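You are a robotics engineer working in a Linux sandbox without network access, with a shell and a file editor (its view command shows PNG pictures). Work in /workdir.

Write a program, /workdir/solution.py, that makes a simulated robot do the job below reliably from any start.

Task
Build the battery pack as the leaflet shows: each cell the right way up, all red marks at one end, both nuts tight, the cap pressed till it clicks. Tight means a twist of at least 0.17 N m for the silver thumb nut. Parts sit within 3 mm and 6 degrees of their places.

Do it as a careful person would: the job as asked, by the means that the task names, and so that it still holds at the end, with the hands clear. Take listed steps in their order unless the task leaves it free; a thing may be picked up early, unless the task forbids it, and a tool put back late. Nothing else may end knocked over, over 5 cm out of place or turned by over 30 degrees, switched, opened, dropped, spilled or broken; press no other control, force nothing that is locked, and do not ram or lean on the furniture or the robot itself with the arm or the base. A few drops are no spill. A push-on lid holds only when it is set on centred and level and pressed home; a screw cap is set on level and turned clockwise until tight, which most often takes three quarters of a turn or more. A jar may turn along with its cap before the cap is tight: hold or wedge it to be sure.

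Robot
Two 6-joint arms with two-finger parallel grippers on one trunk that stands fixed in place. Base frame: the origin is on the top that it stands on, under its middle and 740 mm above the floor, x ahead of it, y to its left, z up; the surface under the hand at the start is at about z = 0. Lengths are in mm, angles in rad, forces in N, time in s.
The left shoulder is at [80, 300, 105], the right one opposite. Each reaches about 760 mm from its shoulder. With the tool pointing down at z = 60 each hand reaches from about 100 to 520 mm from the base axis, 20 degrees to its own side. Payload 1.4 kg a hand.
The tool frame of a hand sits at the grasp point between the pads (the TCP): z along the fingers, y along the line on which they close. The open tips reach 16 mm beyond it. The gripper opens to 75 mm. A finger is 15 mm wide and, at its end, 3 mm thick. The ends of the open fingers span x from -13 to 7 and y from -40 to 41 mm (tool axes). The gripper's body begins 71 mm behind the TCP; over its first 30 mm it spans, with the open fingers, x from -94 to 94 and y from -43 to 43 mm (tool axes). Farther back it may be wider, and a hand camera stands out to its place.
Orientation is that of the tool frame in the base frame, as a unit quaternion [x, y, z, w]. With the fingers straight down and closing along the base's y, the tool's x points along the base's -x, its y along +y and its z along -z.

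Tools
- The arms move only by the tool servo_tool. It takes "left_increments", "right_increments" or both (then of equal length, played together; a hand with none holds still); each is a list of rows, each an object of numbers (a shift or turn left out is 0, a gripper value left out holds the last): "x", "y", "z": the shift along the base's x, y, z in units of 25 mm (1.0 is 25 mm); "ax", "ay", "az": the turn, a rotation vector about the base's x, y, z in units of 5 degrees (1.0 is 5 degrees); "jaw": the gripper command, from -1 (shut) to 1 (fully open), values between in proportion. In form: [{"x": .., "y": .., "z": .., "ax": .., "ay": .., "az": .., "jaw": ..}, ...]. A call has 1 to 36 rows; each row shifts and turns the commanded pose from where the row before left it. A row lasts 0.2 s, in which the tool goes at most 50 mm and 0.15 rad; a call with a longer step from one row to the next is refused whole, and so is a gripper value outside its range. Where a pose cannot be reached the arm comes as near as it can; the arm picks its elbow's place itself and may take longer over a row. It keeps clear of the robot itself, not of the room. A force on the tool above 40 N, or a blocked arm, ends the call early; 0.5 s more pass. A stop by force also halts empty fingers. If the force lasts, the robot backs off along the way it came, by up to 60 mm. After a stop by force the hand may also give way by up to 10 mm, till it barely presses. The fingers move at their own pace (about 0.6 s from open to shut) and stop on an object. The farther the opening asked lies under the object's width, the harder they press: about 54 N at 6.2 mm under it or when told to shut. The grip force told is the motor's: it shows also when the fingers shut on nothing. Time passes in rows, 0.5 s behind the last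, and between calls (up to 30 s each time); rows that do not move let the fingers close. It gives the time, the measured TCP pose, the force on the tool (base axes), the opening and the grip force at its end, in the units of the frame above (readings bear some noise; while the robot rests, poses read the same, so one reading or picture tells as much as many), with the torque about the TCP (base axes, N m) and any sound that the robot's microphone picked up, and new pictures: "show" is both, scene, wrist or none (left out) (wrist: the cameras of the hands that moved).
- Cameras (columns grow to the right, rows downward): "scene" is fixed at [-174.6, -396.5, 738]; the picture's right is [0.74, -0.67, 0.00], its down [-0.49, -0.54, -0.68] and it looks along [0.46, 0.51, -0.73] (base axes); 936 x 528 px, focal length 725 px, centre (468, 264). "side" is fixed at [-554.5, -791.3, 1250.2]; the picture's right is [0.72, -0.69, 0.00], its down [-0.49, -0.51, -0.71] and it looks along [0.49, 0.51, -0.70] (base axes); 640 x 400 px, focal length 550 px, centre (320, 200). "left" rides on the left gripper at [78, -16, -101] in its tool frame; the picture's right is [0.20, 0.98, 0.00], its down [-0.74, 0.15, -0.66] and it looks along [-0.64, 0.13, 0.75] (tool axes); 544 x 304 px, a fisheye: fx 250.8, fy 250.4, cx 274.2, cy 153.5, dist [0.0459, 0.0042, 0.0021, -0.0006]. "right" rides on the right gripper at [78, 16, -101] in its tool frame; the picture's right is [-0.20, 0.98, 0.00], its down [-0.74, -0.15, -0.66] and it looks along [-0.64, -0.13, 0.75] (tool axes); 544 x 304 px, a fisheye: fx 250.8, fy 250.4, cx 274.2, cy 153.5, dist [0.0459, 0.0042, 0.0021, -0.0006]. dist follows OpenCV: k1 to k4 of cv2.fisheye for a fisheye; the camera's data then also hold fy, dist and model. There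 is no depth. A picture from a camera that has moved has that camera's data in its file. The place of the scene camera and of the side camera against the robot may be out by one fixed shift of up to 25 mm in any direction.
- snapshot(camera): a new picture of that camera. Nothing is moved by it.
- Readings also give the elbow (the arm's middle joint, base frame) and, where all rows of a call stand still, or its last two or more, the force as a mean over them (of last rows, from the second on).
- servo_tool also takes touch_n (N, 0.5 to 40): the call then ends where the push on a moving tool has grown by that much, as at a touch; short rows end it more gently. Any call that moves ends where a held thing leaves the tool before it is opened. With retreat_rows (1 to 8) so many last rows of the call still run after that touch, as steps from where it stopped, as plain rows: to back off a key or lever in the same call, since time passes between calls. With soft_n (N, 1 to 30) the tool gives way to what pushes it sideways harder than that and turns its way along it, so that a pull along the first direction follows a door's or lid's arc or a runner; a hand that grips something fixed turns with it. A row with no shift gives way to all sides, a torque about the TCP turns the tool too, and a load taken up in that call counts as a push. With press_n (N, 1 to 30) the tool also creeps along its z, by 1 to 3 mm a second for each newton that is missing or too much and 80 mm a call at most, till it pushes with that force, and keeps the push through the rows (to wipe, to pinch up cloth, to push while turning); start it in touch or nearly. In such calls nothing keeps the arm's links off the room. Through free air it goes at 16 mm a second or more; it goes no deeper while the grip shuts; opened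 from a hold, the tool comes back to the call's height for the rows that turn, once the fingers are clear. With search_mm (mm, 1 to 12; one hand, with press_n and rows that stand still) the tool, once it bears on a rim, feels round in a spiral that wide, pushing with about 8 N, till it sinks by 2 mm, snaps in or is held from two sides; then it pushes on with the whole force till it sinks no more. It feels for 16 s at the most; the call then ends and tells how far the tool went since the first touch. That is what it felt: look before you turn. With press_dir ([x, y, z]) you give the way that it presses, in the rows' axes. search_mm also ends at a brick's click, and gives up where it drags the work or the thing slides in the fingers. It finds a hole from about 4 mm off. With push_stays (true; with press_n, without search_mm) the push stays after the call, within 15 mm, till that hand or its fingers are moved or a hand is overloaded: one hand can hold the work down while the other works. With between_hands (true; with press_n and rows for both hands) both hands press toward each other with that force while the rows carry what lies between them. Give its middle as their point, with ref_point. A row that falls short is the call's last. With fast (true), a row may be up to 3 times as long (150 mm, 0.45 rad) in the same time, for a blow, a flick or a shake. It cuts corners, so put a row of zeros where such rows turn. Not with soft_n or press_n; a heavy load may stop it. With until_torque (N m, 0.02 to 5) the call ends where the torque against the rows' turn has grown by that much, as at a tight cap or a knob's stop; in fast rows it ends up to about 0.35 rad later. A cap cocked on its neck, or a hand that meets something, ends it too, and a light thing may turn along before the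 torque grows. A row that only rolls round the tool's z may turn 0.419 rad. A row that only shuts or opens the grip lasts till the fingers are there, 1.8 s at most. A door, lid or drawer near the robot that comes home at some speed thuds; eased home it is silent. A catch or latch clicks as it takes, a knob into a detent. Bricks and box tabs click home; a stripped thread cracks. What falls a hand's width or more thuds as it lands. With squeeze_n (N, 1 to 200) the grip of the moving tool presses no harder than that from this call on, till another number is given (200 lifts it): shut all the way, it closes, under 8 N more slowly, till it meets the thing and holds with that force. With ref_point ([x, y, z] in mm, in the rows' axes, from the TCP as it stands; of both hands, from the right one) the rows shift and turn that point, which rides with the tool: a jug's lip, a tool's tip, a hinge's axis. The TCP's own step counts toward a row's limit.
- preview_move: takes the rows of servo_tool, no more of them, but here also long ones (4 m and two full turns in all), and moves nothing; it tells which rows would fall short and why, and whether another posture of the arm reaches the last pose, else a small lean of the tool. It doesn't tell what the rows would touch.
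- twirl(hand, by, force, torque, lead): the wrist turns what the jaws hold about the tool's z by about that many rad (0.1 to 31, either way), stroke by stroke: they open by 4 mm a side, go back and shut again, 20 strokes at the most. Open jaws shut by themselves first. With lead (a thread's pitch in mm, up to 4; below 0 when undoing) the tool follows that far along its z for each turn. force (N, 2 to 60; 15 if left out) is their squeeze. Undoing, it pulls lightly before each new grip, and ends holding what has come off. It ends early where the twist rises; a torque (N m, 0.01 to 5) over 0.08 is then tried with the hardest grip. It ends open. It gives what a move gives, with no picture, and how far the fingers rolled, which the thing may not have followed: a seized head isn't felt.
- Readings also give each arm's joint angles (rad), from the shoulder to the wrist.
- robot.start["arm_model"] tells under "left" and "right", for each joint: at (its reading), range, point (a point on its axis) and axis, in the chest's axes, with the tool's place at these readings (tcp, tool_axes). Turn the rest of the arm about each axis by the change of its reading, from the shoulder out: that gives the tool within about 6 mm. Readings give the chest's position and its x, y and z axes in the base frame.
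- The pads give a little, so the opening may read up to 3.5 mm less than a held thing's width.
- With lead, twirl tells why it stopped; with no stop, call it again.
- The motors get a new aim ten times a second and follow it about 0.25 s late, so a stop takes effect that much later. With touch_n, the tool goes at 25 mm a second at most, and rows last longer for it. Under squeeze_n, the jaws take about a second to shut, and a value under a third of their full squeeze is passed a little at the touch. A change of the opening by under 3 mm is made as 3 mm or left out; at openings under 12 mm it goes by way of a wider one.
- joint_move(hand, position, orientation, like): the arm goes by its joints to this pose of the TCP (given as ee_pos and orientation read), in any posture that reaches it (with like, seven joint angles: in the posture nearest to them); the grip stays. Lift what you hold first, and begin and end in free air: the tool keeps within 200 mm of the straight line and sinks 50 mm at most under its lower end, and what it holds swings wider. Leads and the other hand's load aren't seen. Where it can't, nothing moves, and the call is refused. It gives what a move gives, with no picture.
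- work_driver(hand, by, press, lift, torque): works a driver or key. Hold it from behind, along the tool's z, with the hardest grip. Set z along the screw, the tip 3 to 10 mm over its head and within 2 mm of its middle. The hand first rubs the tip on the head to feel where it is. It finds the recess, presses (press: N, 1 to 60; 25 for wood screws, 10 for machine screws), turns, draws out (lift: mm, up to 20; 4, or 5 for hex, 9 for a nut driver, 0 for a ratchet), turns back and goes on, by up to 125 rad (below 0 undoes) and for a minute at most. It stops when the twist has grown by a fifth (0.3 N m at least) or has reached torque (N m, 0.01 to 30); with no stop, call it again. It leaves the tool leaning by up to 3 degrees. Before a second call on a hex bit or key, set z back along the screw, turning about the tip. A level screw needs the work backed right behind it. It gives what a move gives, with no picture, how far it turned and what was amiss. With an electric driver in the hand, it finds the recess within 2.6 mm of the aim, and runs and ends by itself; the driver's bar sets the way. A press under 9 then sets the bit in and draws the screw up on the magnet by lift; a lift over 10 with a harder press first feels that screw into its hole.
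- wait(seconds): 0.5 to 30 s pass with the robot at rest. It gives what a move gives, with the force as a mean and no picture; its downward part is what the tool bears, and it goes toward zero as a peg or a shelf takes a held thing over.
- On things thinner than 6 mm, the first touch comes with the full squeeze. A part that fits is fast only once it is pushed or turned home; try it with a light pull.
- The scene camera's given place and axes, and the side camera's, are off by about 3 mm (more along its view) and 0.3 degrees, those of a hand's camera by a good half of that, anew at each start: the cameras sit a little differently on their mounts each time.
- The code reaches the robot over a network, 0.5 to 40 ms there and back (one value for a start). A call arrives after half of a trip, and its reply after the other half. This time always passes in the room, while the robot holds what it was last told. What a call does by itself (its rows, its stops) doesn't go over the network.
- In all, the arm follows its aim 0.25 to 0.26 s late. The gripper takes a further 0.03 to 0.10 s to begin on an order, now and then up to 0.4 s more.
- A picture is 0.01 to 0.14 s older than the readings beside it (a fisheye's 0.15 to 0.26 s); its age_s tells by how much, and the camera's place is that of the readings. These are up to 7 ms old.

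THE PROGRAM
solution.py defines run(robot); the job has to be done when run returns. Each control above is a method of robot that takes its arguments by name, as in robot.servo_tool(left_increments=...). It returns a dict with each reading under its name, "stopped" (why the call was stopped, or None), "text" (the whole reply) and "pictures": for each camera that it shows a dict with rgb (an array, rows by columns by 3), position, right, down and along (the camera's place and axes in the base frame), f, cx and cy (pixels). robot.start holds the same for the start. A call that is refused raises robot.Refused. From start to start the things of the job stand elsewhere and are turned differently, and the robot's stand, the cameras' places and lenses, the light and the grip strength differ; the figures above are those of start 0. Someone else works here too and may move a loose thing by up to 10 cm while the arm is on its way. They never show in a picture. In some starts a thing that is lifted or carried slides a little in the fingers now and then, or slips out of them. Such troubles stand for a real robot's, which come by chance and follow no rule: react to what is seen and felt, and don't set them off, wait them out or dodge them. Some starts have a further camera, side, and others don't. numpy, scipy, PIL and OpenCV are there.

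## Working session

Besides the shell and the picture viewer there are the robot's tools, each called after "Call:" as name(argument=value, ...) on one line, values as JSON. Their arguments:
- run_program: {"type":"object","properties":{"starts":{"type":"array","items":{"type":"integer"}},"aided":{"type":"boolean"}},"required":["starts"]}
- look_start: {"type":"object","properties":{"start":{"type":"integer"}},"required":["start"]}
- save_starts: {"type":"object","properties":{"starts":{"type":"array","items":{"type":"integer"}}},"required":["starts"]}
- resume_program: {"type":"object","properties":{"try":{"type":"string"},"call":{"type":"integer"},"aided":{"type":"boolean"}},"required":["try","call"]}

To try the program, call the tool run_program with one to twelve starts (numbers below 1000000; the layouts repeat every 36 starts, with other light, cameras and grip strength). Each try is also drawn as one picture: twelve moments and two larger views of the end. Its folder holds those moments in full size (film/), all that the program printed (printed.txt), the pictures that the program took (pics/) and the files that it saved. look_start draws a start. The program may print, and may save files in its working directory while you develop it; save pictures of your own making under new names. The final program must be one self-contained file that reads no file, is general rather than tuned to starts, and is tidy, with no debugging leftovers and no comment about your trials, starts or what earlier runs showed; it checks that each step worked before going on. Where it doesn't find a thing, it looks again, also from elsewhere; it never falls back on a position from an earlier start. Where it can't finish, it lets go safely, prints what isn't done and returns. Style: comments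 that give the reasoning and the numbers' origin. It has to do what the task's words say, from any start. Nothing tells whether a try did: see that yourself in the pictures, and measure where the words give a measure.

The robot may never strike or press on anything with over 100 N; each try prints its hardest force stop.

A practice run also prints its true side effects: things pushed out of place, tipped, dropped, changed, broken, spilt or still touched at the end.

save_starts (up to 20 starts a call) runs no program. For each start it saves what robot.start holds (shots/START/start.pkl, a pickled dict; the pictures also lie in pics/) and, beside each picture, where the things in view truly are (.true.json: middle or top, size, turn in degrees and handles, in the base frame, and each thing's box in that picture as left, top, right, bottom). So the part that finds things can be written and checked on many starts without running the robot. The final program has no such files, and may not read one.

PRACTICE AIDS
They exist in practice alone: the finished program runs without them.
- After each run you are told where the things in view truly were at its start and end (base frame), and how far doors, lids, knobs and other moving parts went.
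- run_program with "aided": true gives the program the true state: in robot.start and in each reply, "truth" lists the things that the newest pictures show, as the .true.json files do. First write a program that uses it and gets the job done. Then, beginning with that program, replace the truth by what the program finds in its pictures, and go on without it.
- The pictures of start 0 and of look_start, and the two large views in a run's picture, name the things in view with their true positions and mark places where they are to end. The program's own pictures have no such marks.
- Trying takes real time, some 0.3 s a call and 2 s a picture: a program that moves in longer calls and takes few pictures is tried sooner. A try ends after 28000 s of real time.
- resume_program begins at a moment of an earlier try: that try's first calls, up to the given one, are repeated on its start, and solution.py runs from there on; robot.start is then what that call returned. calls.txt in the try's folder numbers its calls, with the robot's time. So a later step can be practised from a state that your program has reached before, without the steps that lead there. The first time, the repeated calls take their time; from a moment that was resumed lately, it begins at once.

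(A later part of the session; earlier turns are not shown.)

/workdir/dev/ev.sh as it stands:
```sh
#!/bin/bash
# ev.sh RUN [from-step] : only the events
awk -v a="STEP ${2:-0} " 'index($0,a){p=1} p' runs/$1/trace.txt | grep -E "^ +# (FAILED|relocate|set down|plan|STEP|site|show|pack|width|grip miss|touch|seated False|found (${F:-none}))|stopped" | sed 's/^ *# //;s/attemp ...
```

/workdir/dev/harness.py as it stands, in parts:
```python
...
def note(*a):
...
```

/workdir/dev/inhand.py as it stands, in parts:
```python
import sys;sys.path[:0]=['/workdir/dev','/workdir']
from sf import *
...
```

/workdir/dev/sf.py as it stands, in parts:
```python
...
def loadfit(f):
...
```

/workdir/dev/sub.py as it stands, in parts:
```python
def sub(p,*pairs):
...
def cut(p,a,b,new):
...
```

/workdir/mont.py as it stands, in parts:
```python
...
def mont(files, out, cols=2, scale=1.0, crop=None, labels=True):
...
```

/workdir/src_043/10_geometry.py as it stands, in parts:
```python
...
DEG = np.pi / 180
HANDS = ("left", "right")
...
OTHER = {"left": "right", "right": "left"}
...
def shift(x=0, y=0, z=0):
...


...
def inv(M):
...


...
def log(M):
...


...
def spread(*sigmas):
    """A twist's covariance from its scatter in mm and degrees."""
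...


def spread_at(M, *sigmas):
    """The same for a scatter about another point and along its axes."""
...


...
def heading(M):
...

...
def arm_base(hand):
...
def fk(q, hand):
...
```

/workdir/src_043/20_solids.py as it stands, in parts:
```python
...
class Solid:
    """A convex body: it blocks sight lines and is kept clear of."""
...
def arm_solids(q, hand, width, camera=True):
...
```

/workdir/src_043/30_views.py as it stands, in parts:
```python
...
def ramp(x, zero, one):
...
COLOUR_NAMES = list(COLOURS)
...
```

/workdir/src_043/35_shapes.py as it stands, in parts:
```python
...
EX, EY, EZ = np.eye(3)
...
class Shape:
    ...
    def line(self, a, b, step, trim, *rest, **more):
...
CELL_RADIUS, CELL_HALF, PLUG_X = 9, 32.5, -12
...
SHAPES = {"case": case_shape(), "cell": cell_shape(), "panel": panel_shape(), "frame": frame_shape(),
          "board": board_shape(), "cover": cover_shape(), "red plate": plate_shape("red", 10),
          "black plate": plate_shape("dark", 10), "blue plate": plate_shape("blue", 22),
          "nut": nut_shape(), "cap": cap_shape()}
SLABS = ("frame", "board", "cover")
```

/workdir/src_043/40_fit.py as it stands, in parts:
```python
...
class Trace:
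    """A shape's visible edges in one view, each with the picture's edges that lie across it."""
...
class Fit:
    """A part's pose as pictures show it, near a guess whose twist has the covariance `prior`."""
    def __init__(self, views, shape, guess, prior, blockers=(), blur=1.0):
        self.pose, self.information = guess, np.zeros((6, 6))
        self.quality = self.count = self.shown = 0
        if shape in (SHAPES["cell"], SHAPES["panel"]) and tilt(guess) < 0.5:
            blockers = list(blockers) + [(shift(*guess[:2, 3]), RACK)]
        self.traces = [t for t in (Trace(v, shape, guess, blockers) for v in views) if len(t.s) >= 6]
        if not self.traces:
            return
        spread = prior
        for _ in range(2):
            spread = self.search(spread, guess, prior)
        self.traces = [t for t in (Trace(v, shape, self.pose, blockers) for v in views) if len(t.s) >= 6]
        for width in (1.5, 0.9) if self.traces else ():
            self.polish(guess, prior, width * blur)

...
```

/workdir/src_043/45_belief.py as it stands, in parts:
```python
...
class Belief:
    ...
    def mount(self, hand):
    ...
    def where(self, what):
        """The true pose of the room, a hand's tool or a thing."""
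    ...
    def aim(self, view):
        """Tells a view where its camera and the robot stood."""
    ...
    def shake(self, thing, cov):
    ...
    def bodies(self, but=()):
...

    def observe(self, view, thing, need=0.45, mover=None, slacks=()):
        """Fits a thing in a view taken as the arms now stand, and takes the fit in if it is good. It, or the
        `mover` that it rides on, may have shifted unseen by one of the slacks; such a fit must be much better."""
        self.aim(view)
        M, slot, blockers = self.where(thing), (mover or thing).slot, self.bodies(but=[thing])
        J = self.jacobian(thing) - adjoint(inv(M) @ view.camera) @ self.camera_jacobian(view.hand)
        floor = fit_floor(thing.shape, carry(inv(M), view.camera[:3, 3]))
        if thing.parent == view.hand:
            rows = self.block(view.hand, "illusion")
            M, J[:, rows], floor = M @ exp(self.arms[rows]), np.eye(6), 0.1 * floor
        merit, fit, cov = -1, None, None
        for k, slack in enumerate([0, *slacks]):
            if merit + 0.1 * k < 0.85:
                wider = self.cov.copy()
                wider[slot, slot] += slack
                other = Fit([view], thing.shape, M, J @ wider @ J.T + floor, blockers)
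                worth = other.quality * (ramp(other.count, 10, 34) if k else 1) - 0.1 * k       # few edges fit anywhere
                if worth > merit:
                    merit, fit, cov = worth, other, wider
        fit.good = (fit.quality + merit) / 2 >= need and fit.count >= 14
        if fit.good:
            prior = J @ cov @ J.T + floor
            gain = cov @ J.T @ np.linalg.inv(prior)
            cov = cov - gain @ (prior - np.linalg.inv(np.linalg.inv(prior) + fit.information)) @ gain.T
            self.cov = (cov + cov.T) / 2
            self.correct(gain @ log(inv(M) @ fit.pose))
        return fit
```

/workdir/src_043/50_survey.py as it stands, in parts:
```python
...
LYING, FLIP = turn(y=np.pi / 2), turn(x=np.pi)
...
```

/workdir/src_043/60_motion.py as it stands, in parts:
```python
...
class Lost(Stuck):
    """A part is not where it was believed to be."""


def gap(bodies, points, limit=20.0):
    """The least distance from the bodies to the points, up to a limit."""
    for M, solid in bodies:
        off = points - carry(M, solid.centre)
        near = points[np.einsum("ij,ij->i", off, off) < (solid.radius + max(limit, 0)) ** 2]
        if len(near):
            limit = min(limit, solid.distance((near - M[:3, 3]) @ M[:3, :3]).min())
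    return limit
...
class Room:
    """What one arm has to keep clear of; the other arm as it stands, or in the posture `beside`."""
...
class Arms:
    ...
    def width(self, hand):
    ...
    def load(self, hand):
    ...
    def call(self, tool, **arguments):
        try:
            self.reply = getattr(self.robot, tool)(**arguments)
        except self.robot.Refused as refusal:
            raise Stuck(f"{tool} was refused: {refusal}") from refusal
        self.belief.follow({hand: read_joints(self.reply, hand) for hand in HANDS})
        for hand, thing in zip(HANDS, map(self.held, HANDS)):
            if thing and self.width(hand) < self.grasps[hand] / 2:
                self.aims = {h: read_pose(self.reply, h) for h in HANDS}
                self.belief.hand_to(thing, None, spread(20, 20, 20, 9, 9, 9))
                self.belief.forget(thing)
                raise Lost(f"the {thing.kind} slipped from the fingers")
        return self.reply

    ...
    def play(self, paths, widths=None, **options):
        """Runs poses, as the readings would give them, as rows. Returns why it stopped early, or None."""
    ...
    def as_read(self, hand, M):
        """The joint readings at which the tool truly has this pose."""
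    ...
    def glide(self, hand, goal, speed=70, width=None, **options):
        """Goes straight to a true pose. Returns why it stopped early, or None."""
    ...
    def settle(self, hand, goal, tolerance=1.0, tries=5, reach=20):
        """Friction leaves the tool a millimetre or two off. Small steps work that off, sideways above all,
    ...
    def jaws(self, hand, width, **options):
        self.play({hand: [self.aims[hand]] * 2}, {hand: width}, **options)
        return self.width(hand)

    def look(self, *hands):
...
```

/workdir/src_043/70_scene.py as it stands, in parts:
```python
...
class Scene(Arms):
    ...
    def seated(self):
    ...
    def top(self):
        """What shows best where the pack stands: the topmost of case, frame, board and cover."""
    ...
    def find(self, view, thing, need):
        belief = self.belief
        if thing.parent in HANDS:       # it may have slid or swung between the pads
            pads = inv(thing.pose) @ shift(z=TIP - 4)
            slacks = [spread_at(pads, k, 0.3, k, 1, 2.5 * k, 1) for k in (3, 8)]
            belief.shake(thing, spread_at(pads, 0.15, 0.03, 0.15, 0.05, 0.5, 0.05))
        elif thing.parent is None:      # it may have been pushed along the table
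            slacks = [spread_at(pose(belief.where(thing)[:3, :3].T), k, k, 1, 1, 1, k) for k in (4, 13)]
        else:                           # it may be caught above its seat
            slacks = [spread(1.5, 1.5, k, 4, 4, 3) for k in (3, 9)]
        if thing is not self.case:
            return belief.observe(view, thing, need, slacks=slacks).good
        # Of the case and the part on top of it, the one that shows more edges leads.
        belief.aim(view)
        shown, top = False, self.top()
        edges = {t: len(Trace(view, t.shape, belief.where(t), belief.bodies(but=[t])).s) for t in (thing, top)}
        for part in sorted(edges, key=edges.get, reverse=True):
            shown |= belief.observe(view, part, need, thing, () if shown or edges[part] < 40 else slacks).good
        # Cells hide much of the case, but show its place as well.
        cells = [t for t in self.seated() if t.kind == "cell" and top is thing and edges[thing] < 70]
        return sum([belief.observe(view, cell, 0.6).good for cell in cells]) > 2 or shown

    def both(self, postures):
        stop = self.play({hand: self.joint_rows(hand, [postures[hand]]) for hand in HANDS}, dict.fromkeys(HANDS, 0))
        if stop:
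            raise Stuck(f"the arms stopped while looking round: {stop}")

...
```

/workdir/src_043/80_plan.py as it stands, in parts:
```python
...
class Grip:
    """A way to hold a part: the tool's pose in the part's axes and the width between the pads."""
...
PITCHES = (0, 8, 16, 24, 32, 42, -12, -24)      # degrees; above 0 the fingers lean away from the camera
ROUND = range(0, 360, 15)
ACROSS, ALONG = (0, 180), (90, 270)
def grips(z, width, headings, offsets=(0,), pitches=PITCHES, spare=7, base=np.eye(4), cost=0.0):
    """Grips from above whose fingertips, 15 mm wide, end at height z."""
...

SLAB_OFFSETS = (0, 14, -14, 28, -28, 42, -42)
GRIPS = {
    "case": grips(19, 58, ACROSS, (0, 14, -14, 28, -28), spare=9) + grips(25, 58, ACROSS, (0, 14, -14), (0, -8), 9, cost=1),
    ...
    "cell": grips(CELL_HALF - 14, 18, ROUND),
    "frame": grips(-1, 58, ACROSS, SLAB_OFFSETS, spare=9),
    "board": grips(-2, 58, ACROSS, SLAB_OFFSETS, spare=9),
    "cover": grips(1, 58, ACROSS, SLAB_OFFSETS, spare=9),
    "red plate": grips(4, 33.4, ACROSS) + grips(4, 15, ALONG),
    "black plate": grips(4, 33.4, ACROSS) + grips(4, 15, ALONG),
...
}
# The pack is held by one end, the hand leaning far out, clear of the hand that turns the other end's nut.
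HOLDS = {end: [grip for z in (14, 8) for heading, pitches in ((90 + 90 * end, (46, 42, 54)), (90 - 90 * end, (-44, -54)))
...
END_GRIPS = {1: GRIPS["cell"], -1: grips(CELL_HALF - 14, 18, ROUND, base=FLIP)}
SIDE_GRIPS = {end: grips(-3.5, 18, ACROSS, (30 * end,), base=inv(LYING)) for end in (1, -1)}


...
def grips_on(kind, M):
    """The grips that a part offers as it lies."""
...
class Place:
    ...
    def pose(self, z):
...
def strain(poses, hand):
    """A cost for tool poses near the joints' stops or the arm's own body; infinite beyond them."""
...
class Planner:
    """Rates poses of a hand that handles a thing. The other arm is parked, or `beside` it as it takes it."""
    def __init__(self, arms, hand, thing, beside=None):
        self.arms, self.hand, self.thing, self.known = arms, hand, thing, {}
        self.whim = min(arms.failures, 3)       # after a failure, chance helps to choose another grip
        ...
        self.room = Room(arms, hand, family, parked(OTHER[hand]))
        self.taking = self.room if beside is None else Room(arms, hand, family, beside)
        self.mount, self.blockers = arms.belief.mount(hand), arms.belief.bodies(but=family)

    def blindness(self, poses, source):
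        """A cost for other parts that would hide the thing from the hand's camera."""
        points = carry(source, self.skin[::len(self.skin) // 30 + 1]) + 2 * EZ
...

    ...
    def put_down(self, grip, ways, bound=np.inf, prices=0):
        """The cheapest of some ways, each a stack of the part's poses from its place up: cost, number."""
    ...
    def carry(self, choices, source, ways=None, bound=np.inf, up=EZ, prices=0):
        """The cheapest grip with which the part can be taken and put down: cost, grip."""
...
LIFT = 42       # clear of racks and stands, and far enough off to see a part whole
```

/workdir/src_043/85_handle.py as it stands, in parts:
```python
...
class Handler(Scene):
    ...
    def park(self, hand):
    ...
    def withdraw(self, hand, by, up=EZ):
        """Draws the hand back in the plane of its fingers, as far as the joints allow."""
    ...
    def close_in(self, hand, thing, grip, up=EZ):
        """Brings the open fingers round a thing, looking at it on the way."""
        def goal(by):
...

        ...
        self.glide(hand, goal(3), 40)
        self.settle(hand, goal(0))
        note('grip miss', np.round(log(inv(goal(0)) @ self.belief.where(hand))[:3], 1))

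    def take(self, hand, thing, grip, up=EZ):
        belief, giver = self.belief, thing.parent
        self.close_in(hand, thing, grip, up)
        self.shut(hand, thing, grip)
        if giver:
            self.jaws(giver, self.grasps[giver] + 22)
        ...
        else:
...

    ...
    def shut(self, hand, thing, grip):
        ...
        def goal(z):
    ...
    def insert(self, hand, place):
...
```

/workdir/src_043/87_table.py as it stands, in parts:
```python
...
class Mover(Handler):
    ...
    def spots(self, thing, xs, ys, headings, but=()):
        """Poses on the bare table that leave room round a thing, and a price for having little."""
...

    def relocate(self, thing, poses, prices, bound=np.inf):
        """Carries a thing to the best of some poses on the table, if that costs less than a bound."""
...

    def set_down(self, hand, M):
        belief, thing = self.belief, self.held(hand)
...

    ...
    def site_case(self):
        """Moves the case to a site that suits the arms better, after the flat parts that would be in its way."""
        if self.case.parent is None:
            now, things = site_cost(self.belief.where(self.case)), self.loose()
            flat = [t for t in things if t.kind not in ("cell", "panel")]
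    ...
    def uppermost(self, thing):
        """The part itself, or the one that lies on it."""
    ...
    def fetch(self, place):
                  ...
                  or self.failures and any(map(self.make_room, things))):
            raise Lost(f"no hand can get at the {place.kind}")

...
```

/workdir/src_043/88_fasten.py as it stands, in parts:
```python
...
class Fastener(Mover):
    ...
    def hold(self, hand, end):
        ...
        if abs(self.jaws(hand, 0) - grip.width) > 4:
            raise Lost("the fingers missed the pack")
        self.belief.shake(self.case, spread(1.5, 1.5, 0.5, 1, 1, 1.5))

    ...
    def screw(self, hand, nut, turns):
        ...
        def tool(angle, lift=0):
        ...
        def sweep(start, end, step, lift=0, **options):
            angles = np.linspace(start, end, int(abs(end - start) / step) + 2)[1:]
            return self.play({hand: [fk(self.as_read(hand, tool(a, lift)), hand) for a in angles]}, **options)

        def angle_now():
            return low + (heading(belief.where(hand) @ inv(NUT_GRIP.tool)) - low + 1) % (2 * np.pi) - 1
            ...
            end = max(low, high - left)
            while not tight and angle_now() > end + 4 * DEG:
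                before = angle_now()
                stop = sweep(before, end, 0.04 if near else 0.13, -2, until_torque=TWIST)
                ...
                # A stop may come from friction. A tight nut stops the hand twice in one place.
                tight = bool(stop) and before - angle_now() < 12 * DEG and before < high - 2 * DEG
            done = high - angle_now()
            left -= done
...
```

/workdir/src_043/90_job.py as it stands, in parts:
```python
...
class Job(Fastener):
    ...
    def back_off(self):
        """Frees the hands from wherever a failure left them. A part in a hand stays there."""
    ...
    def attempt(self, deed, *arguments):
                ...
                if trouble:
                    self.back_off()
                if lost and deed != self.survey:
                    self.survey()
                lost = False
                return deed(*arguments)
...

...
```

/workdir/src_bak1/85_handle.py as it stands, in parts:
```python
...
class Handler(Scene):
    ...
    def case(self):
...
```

View /workdir/v/a.png

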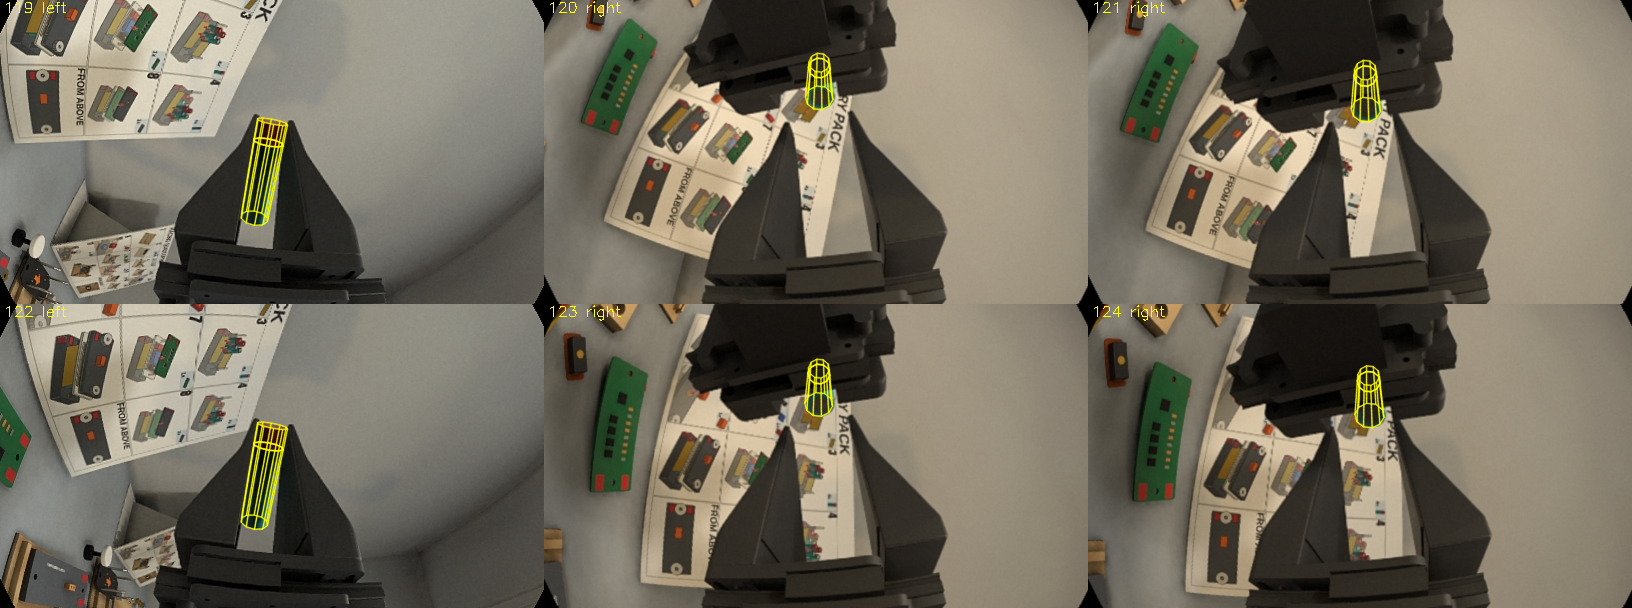

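```bash
cd /workdir && cat > /tmp/e1.py <<'EOF'
import sys;sys.path.insert(0,'/workdir/dev')
from sub import *
# 1 stack fit
sub('45_belief.py',
('''    def observe(self, view, thing, need=0.45, mover=None, slacks=()):
        """Fits a thing in a view taken as the arms now stand, and takes the fit in if it is good. It, or the
        `mover` that it rides on, may have shifted unseen by one of the slacks; such a fit must be much better."""
        self.aim(view)
        M, slot, blockers = self.where(thing), (mover or thing).slot, self.bodies(but=[thing])
''','''    def outlook(self, thing):
        """The shape that a thing is fitted by, and the bodies that may hide it."""
        slabs = [t for t in self.things if t.parent is thing and t.place and t.kind in SLABS]
        return stacked(*(t.place for t in slabs)) if slabs else thing.shape, self.bodies(but=[thing, *slabs])

    def observe(self, view, thing, need=0.45, slacks=()):
        """Fits a thing in a view taken as the arms now stand, and takes the fit in if it is good. It may
        have shifted unseen by one of the slacks, but such a fit must be much better."""
        self.aim(view)
        M, (shape, blockers) = self.where(thing), self.outlook(thing)
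'''),
("wider[slot, slot] += slack","wider[thing.slot, thing.slot] += slack"),
("Fit([view], thing.shape, M, J @ wider","Fit([view], shape, M, J @ wider"))
sub('35_shapes.py',('''SLABS = ("frame", "board", "cover")
''','''SLABS = ("frame", "board", "cover")


@functools.lru_cache
def stacked(*places):
    """The case with slabs in their places. Fitted alone, a slab's edge may be taken for that of the next."""
    s = copy.copy(SHAPES["case"])
    for place in sorted(places, key=lambda p: p.seat):
        more = SHAPES[place.kind].samples.copy()
        more[:, (2, 21)] += place.seat
        s.samples = np.r_[s.samples, more]
        s.raised = s.raised + [Solid(solid.corners + place.seat * EZ) for solid in SHAPES[place.kind].solids]
        if place.kind == "cover":       # the board's edge is as dark as the cover's, so no seam shows
            s.samples = s.samples[np.abs(s.samples[:, 2] - place.seat - 1) > 1.2]
            s.samples[s.samples[:, 15] == COLOUR_NAMES.index("green"), 15] = COLOUR_NAMES.index("any")
    return s
'''))
cut('70_scene.py','''        if thing is not self.case:
            return belief.observe''','''    def both(self''','''        if thing is not self.case:
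            return belief.observe(view, thing, need, slacks).good
        belief.aim(view)
        shape, blockers = belief.outlook(thing)
        edges = len(Trace(view, shape, belief.where(thing), blockers).s)
        shown = belief.observe(view, thing, need, slacks if edges >= 34 else ()).good
        # Cells hide much of the case, but show its place as well.
        cells = [t for t in self.seated() if t.kind == "cell" and self.top() is thing and edges < 70]
        return sum([belief.observe(view, cell, 0.6).good for cell in cells]) > 2 or shown

''')
sub('70_scene.py',('''slacks = [spread_at(pose(belief.where(thing)[:3, :3].T), k, k, 1, 1, 1, k) for k in (4, 13)]''',
'''slacks = [spread_at(pose(belief.where(thing)[:3, :3].T), k, k, 1, 1.5, 1.5, k) for k in (4, 13)]'''))
sub('88_fasten.py',('''            raise Lost("the fingers missed the pack")
        self.belief.shake(self.case, spread(1.5, 1.5, 0.5, 1, 1, 1.5))''','''            raise Lost("the fingers missed the pack")
        self.belief.shake(self.case, spread(1.5, 1.5, 0.8, 2, 1, 1.5))'''),
('''            angles = np.linspace(start, end, int(abs(end - start) / step) + 2)[1:]
            return self.play({hand: [fk(self.as_read(hand, tool(a, lift)), hand) for a in angles]}, **options)
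''','''            angles = np.linspace(start, end, int(abs(end - start) / step) + 2)[1:]
            first, *rest = [fk(self.as_read(hand, tool(a, lift)), hand) for a in angles]
            return self.play({hand: self.line(hand, first, 100) + rest}, **options)
'''),
('''            while not tight and angle_now() > end + 4 * DEG:
''','''            for k in range(12):
'''),
('''                tight = bool(stop) and before - angle_now() < 12 * DEG and before < high - 2 * DEG
''','''                tight = k > 0 and bool(stop) and before - angle_now() < 12 * DEG
                if tight or not stop or angle_now() < end + 4 * DEG:
                    break
'''))
# 2 side grips, 3 blockers
sub('80_plan.py',('''SIDE_GRIPS = {end: grips(-3.5, 18, ACROSS, (30 * end,), base=inv(LYING)) for end in (1, -1)}
''','''# The fingertip's inner corner stays above the rails' height; where the outer one is the lower, it goes deeper.
SIDE_GRIPS = {end: [grip for h, p in itertools.product(ACROSS, PITCHES) for grip in
                    grips(-4.5 + np.clip(7 * end * np.cos(h * DEG) * np.sin(p * DEG), -3, 0), 18, (h,), (30 * end,), (p,),
                          base=inv(LYING))] for end in (1, -1)}
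'''),
('''        self.taking = self.room if beside is None else Room(arms, hand, family, beside)
        self.mount, self.blockers = arms.belief.mount(hand), arms.belief.bodies(but=family)
''','''        self.taking, self.mount, self.blockers = self.room, arms.belief.mount(hand), arms.belief.bodies(but=family)
        if beside is not None:
            self.taking = Room(arms, hand, family, beside)
            self.blockers += arm_solids(beside, OTHER[hand], arms.width(OTHER[hand]))
'''),
('"""A cost for other parts that would hide the thing from the hand\'s camera."""','"""A cost for what would hide the thing from the hand\'s camera."""'))
# 4 giver's loss
sub('60_motion.py',('''            if thing and self.width(hand) < self.grasps[hand] / 2:
''','''            # A part that leaves one hand as the other shuts on it may well be held by that one.
            if thing and self.width(hand) < self.grasps[hand] / 2 and "squeeze_n" not in arguments:
'''),
('''        self.play({hand: [self.aims[hand]] * 2}, {hand: width}, **options)
        return self.width(hand)
''','''        for _ in range(2):
            if not self.play({hand: [self.aims[hand]] * 2}, {hand: width}, **options):
                break
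        return self.width(hand)
'''))
EOF
./py /tmp/e1.py && grep -n "observe(" src/*.py dev/harness.py; ls runs/043_start58/film runs/043_start58/keep | tr '\n' ' '; F=board N=70 dev/ev.sh 043_start58 16; F=cover N=40 dev/ev.sh 043_start30 17
```

```text
src/45_belief.py:170:    def observe(self, view, thing, need=0.45, slacks=()):
src/70_scene.py:66:            return belief.observe(view, thing, need, slacks).good
src/70_scene.py:70:        shown = belief.observe(view, thing, need, slacks if edges >= 34 else ()).good
src/70_scene.py:73:        return sum([belief.observe(view, cell, 0.6).good for cell in cells]) > 2 or shown
src/70_scene.py:161:                    belief.observe(view, thing, 0.6)
dev/harness.py:34:    f=_observe(self,view,thing,*a,**k)
runs/043_start58/film: 00_0s.png 01_40s.png 02_91s.png 03_132s.png 04_194s.png 05_278s.png 06_444s.png 07_622s.png 08_823s.png 09_962s.png 10_1133s.png 11_1286s.png  runs/043_start58/keep: 0023_s1.pkl 0095_s2.pkl 0127_s3.pkl 0149_s4.pkl 0176_s5.pkl 0201_s6.pkl 0240_s7.pkl 0282_s8.pkl 0307_s9.pkl 0331_s10.pkl 0369_s11.pkl 0411_s12.pkl 0434_s13.pkl 0537_s14.pkl 0672_s15.pkl 0740_s16.pkl STEP 16 board at x 0, y 0;plan board right 6.33 pitch 12 [-30.   0.  15.];grip miss [ 0.3  0.3 -6.2];width 0.0 of 58;FAILED the fingers missed the board;plan board right 5.39 pitch 12 [-30.   0.  15.];grip miss [ 1.2 -0.8 -6. ];width 8.7 of 58;FAILED the fingers missed the board;plan board right 6.33 pitch 12 [-30.   0.  15.];grip miss [ 0.4  0.1 -6.2];width 8.7 of 58;FAILED the fingers missed the board;plan board right 5.08 pitch 12 [-30.   0.  15.];grip miss [ 0.5  0.2 -5.8];width 0.0 of 58;FAILED the fingers missed the board;plan board right 6.25 pitch 24 [-19.   0.  16.];grip miss [ 4.9  0.8 -8.2];width 0.0 of 58;FAILED the fingers missed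 the board;plan board right 4.99 pitch 12 [-44.   0.  15.];grip miss [ 0.6 -0.3 -4.2];width 0.0 of 58;FAILED the fingers missed the board;
STEP 17 cover at x 0, y 0;FAILED no hand can get at the cover;pack 0.83 [ 0.89  2.7  -1.85  0.02 -0.    0.  ];found cover [ 473. -211.   11.] -89 23 0.82;FAILED no hand can get at the cover;pack 0.83 [-0.17  2.04 -1.49  0.02 -0.   -0.  ];found cover [ 473. -211.   10.] -89 23 0.81;FAILED no hand can get at the cover;pack 0.9 [-0.63  1.1  -0.55  0.01  0.    0.  ];found cover [ 473. -211.   10.] -89 24 0.81;FAILED no hand can get at the cover;pack 0.86 [-0.24  0.58 -1.08  0.01  0.   -0.  ];found cover [ 473. -211.   10.] -89 24 0.83;FAILED no hand can get at the cover;pack 0.83 [-0.8   1.37 -0.8   0.01  0.01 -0.  ];found cover [ 473. -211.   11.] -89 24 0.82;FAILED no hand can get at the cover;
```

```bash
cd /workdir && grep -nE "fit[0-9]+ . board" runs/043_start58/trace.txt | tail -14 | sed 's/.*# //' | cut -c1-70 | tr '\n' ';'; ls runs/043_start30/keep | tail -3; ./py - <<'EOF'
import sys;sys.path[:0]=['/workdir/dev','/workdir']
from sf import *
ims=[]
fs=[f for f in sorted(glob.glob('/workdir/runs/043_start58/fits/*.pkl')) if pickle.load(open(f,'rb'))['kind']=='board']
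for f in (fs[-12],fs[-2]):
    d=loadfit(f);ims.append(cv2.resize(d['view'].rgb[...,::-1],None,fx=1.6,fy=1.6))
for r in ('58','30'):
    im=cv2.imread(sorted(glob.glob(f'/workdir/runs/043_start{r}/film/*'))[-1]);ims.append(cv2.resize(im,(870,486)))
mont(ims,'/workdir/v/a.png',2,1)
EOF
```

```text
fit195 r board q0.87 n146 ok d[-0.7, 0.1, 0.9] [1.9, 0.8, 0.0] sd[3.2,;fit196 r board q0.81 n148 ok d[0.2, -0.6, 0.1] [0.1, 0.0, 0.1] sd[1.1,;fit237 r board q0.82 n146 ok d[-0.2, -1.2, 2.0] [0.9, 0.4, 0.1] sd[3.2;fit238 r board q0.82 n145 ok d[-0.0, 0.5, 0.1] [0.1, -0.0, -0.1] sd[0.;fit239 r board q0.80 n144 ok d[1.4, -6.0, -0.4] [-0.4, -0.0, -1.3] sd[;fit240 r board q0.81 n145 ok d[-0.1, -0.1, -0.0] [-0.1, -0.0, -0.1] sd;fit241 r board q0.82 n141 ok d[-0.3, -13.2, -1.5] [-0.1, 0.0, 0.6] sd[;fit242 r board q0.83 n145 ok d[-0.3, -0.4, -0.2] [0.0, -0.0, 0.1] sd[0;fit243 r board q0.81 n139 ok d[0.3, -13.2, -1.5] [-0.2, -0.1, 1.0] sd[;fit244 r board q0.81 n145 ok d[-0.2, -0.3, -0.0] [-0.1, -0.0, -0.1] sd;fit245 r board q0.78 n155 ok d[2.0, 9.6, -1.0] [1.6, -0.4, -1.8] sd[1.;fit246 r board q0.76 n151 ok d[-0.2, 0.6, -0.3] [0.1, -0.2, -0.0] sd[0;fit247 r board q0.78 n135 ok d[0.9, 1.0, -0.5] [0.1, -0.2, -0.1] sd[1.;fit248 r board q0.77 n132 ok d[-0.0, -0.2, -0.3] [-0.0, -0.1, -0.0] sd;0574_s15.pkl
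0605_s16.pkl
0640_s17.pkl
```

View /workdir/v/a.png

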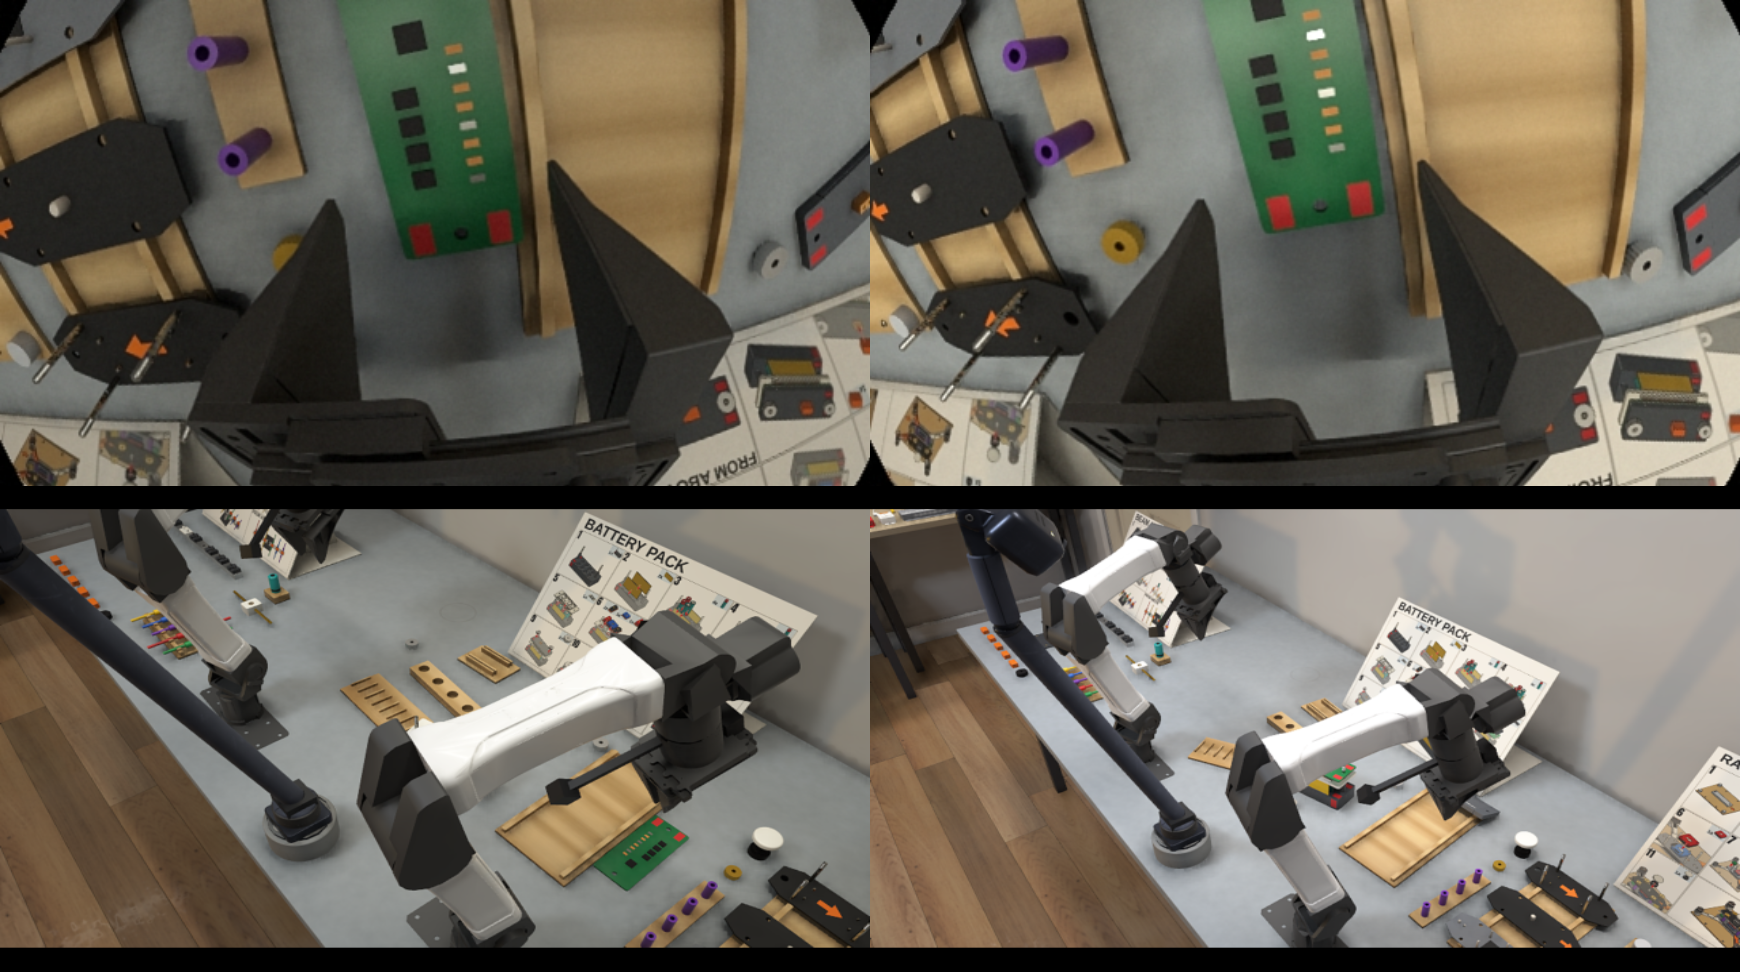

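```bash
cd /workdir && cat > /tmp/e2.py <<'EOF'
import sys;sys.path.insert(0,'/workdir/dev')
from sub import *
sub('60_motion.py',('''    """A part is not where it was believed to be."""
''','''    """A part is not where it was believed to be."""


class Wedged(Lost):
    """A part lies so that the fingers cannot get round it."""

    def __init__(self, thing):
        super().__init__(f"no hand can get at the {thing.kind}")
        self.thing = thing
'''))
sub('80_plan.py',('''SLAB_OFFSETS = (0, 14, -14, 28, -28, 42, -42)
''','''def slab_grips(z):
    """Across a slab, with the fingers wide open or, where room is short, barely wider than it."""
    offsets = (0, 14, -14, 28, -28, 42, -42)
    return grips(z, 58, ACROSS, offsets, spare=9) + grips(z, 58, ACROSS, offsets, (0, 16, -12), 4, cost=1)


'''),
('''    "frame": grips(-1, 58, ACROSS, SLAB_OFFSETS, spare=9),
    "board": grips(-2, 58, ACROSS, SLAB_OFFSETS, spare=9),
    "cover": grips(1, 58, ACROSS, SLAB_OFFSETS, spare=9),
''','''    "frame": slab_grips(-1),
    "board": slab_grips(-2),
    "cover": slab_grips(1) + [grip for width, headings in ((7.6, ACROSS), (15.6, ALONG))       # or by its plug
                              for grip in grips(10, width, headings, (PLUG_X,), cost=2.5)],
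'''),
('''# The pack is held by one end''','''# Shut fingertips on a slab's top, near its middle and clear of the cover's plug.
PRESSES = {kind: grips(SHAPES[kind].solids[0].corners[:, 2].max(), 0, ROUND, (6,), (0, 16, 32, -16), 0) for kind in SLABS}
# The pack is held by one end'''))
sub('85_handle.py',('''        self.settle(hand, goal(0))
        note('grip miss', np.round(log(inv(goal(0)) @ self.belief.where(hand))[:3], 1))
''','''        self.settle(hand, goal(0))
        note('grip miss', np.round(log(inv(goal(0)) @ self.belief.where(hand))[:3], 1))
        return -(inv(goal(0)) @ self.belief.where(hand))[2, 3]
'''),
('''"""Brings the open fingers round a thing, looking at it on the way."""''','''"""Brings the open fingers round a thing, looking at it on the way. Returns how far short they stay."""'''),
('''        self.close_in(hand, thing, grip, up)
        self.shut(hand, thing, grip)
''','''        # The table stops the fingers 2 mm short at most. Shut on a tray's edge, they would drag the tray.
        if self.close_in(hand, thing, grip, up) > (3.5 if thing.kind in SLABS else 5.5) and not giver:
            raise Wedged(thing)
        self.shut(hand, thing, grip)
'''))
cut('87_table.py','''    def relocate(self''','''    def set_down''','''    def plan_move(self, thing, choices, poses, prices, bound=np.inf):
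        """The cheapest way, under a bound, to get a thing to one of some poses on the table: hand, grip and pose."""
        best = bound, None, None, None
        for hand in () if not len(poses) else [thing.parent] if thing.parent else HANDS:
            planner, M = Planner(self, hand, thing), self.belief.where(thing)
            cost, grip = 0, Grip(inv(thing.pose), self.width(hand), 0, 0)
            far = np.linalg.norm(poses[:, :2, 3] - arm_base(hand)[:2], axis=1)
            few = np.argsort(prices + (strain(poses @ grip.tool, hand) if thing.parent else 20 * ramp(far, 440, 520)))[:400]
            ways = np.stack([shift(z=z) @ poses[few] for z in (1, 16, LIFT)], 1)
            if not thing.parent:
                cost, grip = planner.carry(choices, M, ways, best[0], prices=prices[few])
            way = planner.put_down(grip, ways, prices=prices[few])[1] if grip else None
            best = best if way is None else (cost, hand, grip, poses[few[way]])
        note('relocate', thing.kind, best[1], round(best[0], 2), best[2] and best[2].tool[:3, 3].round())
        return best[1:]

    def relocate(self, thing, poses, prices, bound=np.inf):
        """Carries a thing to the best of some poses on the table. False if there is no way."""
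        hand, grip, spot = self.plan_move(thing, grips_on(thing.kind, self.belief.where(thing)), poses, prices, bound)
        if grip:
            self.park(OTHER[hand])
            if not thing.parent:
                self.take(hand, thing, grip)
            self.set_down(hand, spot)
        return grip is not None

    def shove(self, slab):
        """Drags a slab a short way to where it has more room, with the fingertips pressed on it at some 5 N."""
        M, steps, press = self.belief.where(slab), np.arange(-78, 79, 6), shift(z=-10)
        poses, prices = self.spots(slab, M[0, 3] + steps, M[1, 3] + steps, [heading(M) / DEG], [slab])
        moved = np.linalg.norm((poses - M)[:, :2, 3], axis=1)
        hand, grip, spot = self.plan_move(slab, PRESSES[slab.kind], poses, prices + moved / 30 + 6 * ramp(moved, 20, 8))
        if grip:
            self.close_in(hand, slab, grip)
            note('shove', (spot - M)[:3, 3].round())
            self.glide(hand, press @ self.belief.where(hand), 20)
            self.glide(hand, press @ spot @ grip.tool, 25)
            self.withdraw(hand, LIFT)

''')
sub('87_table.py',('''            raise Lost(f"no hand can get at the {place.kind}")''','''            raise Wedged(self.uppermost(things[0]))'''),
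('''        if self.case.parent is None:
            now, things = site_cost''','''        if self.case.parent is None and self.failures > 3:      # a poor site may still do
            return
        if self.case.parent is None:
            now, things = site_cost'''))
sub('90_job.py',('''                    self.back_off()
                if lost''','''                    self.back_off()
                if isinstance(trouble, Wedged) and trouble.thing.kind in SLABS and not any(map(self.held, HANDS)):
                    self.shove(trouble.thing)
                if lost'''))
EOF
./py /tmp/e2.py && python3 build.py dev/harness.py dev/xrun.py dev/all.py && echo /workdir/runs/043_start58/keep/0740_s16.pkl > resume.txt; cat dev/last.py; sed -n 1,12p dev/dry.py
```

```text
2559 lines
LAST=15
"""planning dry run with a perfect arm: dry.py START|RUNDIR [v]"""
import sys;sys.path[:0]=['/workdir/dev','/workdir']
from off import *
import t3,off,os
np.set_printoptions(precision=2,suppress=True,linewidth=170)
V='v' in sys.argv
log_=[]
def note(*a):
    if V or a[0] in('site','relocate','set down','FAILED') or a[0]=='plan' and a[3]>(14 if a[1]=='cell' else 4): log_.append(' '.join(map(str,a)))
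lib.note=note
class Dry(lib.Job):
    def call(s,tool,**k):
```

Call:
resume_program(try="043_start58", call=740)

```text
start 58: the program ran to its end; ended at 2210 s after 567 calls; force stops 1, the hardest at 40 N; side effects: none; picture: runs/044_start58/film.png
truly, at the start (base frame, mm): cell case middle [136.0, 4.0, 51.0], turned 66.0 degrees; teal cell middle [414.0, 217.0, 33.0], turned 66.0 degrees; teal cell middle [361.0, 148.0, 39.0], turned -95.0 degrees; teal cell middle [261.0, 232.0, 15.0], turned -93.0 degrees; teal cell middle [259.0, 187.0, 15.0], turned -93.0 degrees; teal cell middle [357.0, 104.0, 39.0], turned -95.0 degrees; teal cell middle [353.0, 59.0, 39.0], turned -95.0 degrees; teal cell middle [257.0, 140.0, 15.0], turned -93.0 degrees; teal cell middle [255.0, 97.0, 15.0], turned -93.0 degrees; yellow side panel middle [459.0, 144.0, 31.0], turned -87.0 degrees; yellow side panel middle [499.0, 146.0, 31.0], turned -87.0 degrees; white cell frame middle [421.0, -65.0, 5.0], turned 60.0 degrees; blue bridge plate middle [498.0, 8.0, 6.0], turned -97.0 degrees; black contact plate middle [325.0, 286.0, 6.0], turned -100.0 degrees; green balance board middle [353.0, -349.0, 6.0], turned -176.0 degrees; grey pack cover middle [195.0, -202.0, 18.0], turned 137.0 degrees
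truly, at the end (base frame, mm): cell case middle [237.0, -28.0, 51.0], turned 104.0 degrees; teal cell middle [234.0, -66.0, 36.0], turned 18.0 degrees; teal cell middle [222.0, -19.0, 36.0], turned -156.0 degrees; teal cell middle [229.0, -42.0, 36.0], turned -38.0 degrees; teal cell middle [217.0, 4.0, 36.0], turned -41.0 degrees; teal cell middle [246.0, -13.0, 36.0], turned -142.0 degrees; teal cell middle [258.0, -60.0, 36.0], turned -52.0 degrees; teal cell middle [240.0, 10.0, 36.0], turned 49.0 degrees; teal cell middle [252.0, -36.0, 36.0], turned -24.0 degrees; yellow side panel middle [212.0, -35.0, 37.0], turned -76.0 degrees; yellow side panel middle [263.0, -21.0, 37.0], turned -76.0 degrees; white cell frame middle [237.0, -27.0, 68.0], turned 104.0 degrees; blue bridge plate middle [237.0, -27.0, 75.0], turned 104.0 degrees; black contact plate middle [229.0, 8.0, 75.0], turned 104.0 degrees; green balance board middle [237.0, -28.0, 84.0], turned 104.0 degrees; grey pack cover middle [237.0, -28.0, 93.0], turned 104.0 degrees
1193 s: no hand can get at the board
1286 s: no hand can get at the board
built 2202.8 cpu 52 MB 196
```

```bash
cd /workdir && F=board N=70 dev/ev.sh 044_start58 16; grep -B1 -A6 "# shove" runs/044_start58/trace.txt | cut -c1-170; grep -n "force" runs/04[34]_start58/trace.txt | cut -c1-260; grep -E "STEP|hover" runs/044_start58/trace.txt | awk '/STEP/{printf "%s ",n; n=0; printf "S%s:",$3} /hover/{n++} END{print n}'
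```

```text
STEP 16 board at x 0, y 0;plan board right 5.15 pitch 12 [-44.   0.  15.];grip miss [ 0.5 -0.1 -6.4];FAILED no hand can get at the board;relocate board right 3.11 [ 6. -1. 20.];grip miss [-0.3  0.1  1.2];pack 0.93 [ 0.49 -0.79  0.44 -0.02 -0.   -0.  ];found board [ 337. -345.   -2.] -178 3 0.63;plan board right 6.14 pitch 12 [-30.   0.  15.];grip miss [  3.1   0.8 -10.4];FAILED no hand can get at the board;relocate board right 3.29 [ 7.  1. 20.];grip miss [ 0.1  0.6 -0.6];pack 0.94 [ 0.35 -1.64  0.96 -0.03 -0.01  0.  ];found board [ 331. -356.   -3.] -178 1 0.7;plan board right 5.54 pitch 12 [-44.   0.  15.];grip miss [ 0.8 -0.5 -0.5];width 56.8 of 58;STEP 17 cover at x 0, y 0;plan cover right 1.18 pitch 8 [-4.  0. 18.];grip miss [-0.2  0.3 -0.1];width 57.1 of 58;STEP 18 nut at x -60, y 0;plan nut right 0.07 pitch 8 [-4.  0. 20.];grip miss [ 0.1 -0.1  0.6];width 23.6 of 23.5;touch [ 0.2  4.5 -0.5];STEP 19 run the first nut down;grip miss [-0.1  0.3 -0.4];STEP 20 nut at x 60, y 0;plan nut left 0.07 pitch 8 [-4.  0. 20.];grip miss [ 0.8 -0.3  0.8];width 23.6 of 23.5;touch [ 0.7 -5.3 -0.5];STEP 21 tighten the second nut;grip miss [ 5.2  2.3 -4.1];1225 t2036.2 run_down>screw>sweep n36 {'until_torque': 0.3} l[219.5, 30.4, 115.4] F[-1, 0, 0] w22.3 stopped in;stroke 65 stopped in row 31 (left hand): the torque grew by the amount asked; the commanded pose is now the me;1226 t2037.2 run_down>screw>sweep n12 {'until_torque': 0.3} l[219.9, 30.2, 115.4] F[1, -3, 1] w22.3 stopped in;stroke 1 stopped in row 3 (left hand): the torque grew by the amount asked; the commanded pose is now the meas;STEP 22 tighten the first nut;grip miss [ 0.7 -0.5 -0.2];1258 t2145.2 run_down>screw>sweep n33 {'until_torque': 0.3} r[250.6, -83.3, 115.8] F[0, -1, 0] w22.1 stopped i;stroke 212 stopped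 in row 24 (right hand): the torque grew by the amount asked; the commanded pose is now the ;1259 t2146.2 run_down>screw>sweep n13 {'until_torque': 0.3} r[250.3, -83.5, 115.9] F[0, 0, 1] w22.1 stopped in;stroke 0 stopped in row 3 (right hand): the torque grew by the amount asked; the commanded pose is now the mea;STEP 23 cap at x -12, y 0;plan cap right 1.54 pitch 0 [ 2. -0. 20.];grip miss [-0.6 -0.3 -0.5];width 12.2 of 13;touch [-0.9  4.7 -0.5];
   # grip miss [-0.3  0.1  1.2]
   # shove [-18. -12.  -3.]
764 t1211.5 attempt>shove>glide n4  r[346.3, -343.1, 22.1] F[0, -2, 9] w0.0  stops so far: 1, the hardest at 40 N
765 t1213.1 attempt>shove>glide n5  r[343.4, -345.1, 22.4] F[2, 1, 5] w0.0  stops so far: 1, the hardest at 40 N
766 t1214.6 attempt>shove>withdraw>glide n5  r[338.7, -344.4, 61.2] F[1, 1, 0] w0.0  stops so far: 1, the hardest at 40 N
767 t1216.4 attempt>survey>look_round>travel n6  l[386.6, 308.4, 219.9] F[-2, 1, -2] w41.8  stops so far: 1, the hardest at 40 N
768 t1221.2 attempt>survey>look_round>travel n20  r[390.6, -294.5, 216.9] F[-4, -1, -4] w0.0  stops so far: 1, the hardest at 40 N
769 t1226.5 attempt>survey>look_round>both n24  l[419.6, 231.9, 238.3] F[0, 0, -1] w0.0 r[435.1, -365.8, 236.0] F[1, 0, 0] w0.0  stops so far: 1, the hardest at 40 N
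--
   # grip miss [ 0.1  0.6 -0.6]
   # shove [-18. -12.   0.]
810 t1301.5 attempt>shove>glide n3  r[336.9, -344.9, 20.1] F[3, 1, 10] w0.0  stops so far: 1, the hardest at 40 N
811 t1303.0 attempt>shove>glide n5  r[333.2, -355.8, 20.4] F[2, 3, 8] w0.0  stops so far: 1, the hardest at 40 N
812 t1304.5 attempt>shove>withdraw>glide n5  r[329.6, -354.2, 56.9] F[0, 0, -2] w0.0  stops so far: 1, the hardest at 40 N
813 t1306.4 attempt>survey>look_round>travel n6  l[386.3, 307.1, 220.1] F[-2, 0, -4] w0.0  stops so far: 1, the hardest at 40 N
814 t1309.8 attempt>survey>look_round>travel n13  r[391.5, -295.4, 216.2] F[-4, 0, -2] w0.0  stops so far: 1, the hardest at 40 N
815 t1314.7 attempt>survey>look_round>both n22  l[400.0, 170.1, 238.4] F[2, 0, 2] w0.0 r[417.6, -430.1, 235.5] F[-2, -1, 0] w0.0  stops so far: 1, the hardest at 40 N
runs/043_start58/trace.txt:956:572 t916.6 attempt>fit>bring>fetch>seek><genexpr>>put_aside>relocate>take>shut>jaws n2 {'squeeze_n': 200} r[366.9, -345.7, 22.5] F[4, -1, 1] w34.3 stopped in row 1 (right hand): the force on the tool passed its limit at 40 N (the
 S16:6 S17:1 S18:1 S19:0 S20:1 S21:0 S22:0 S23:2
```

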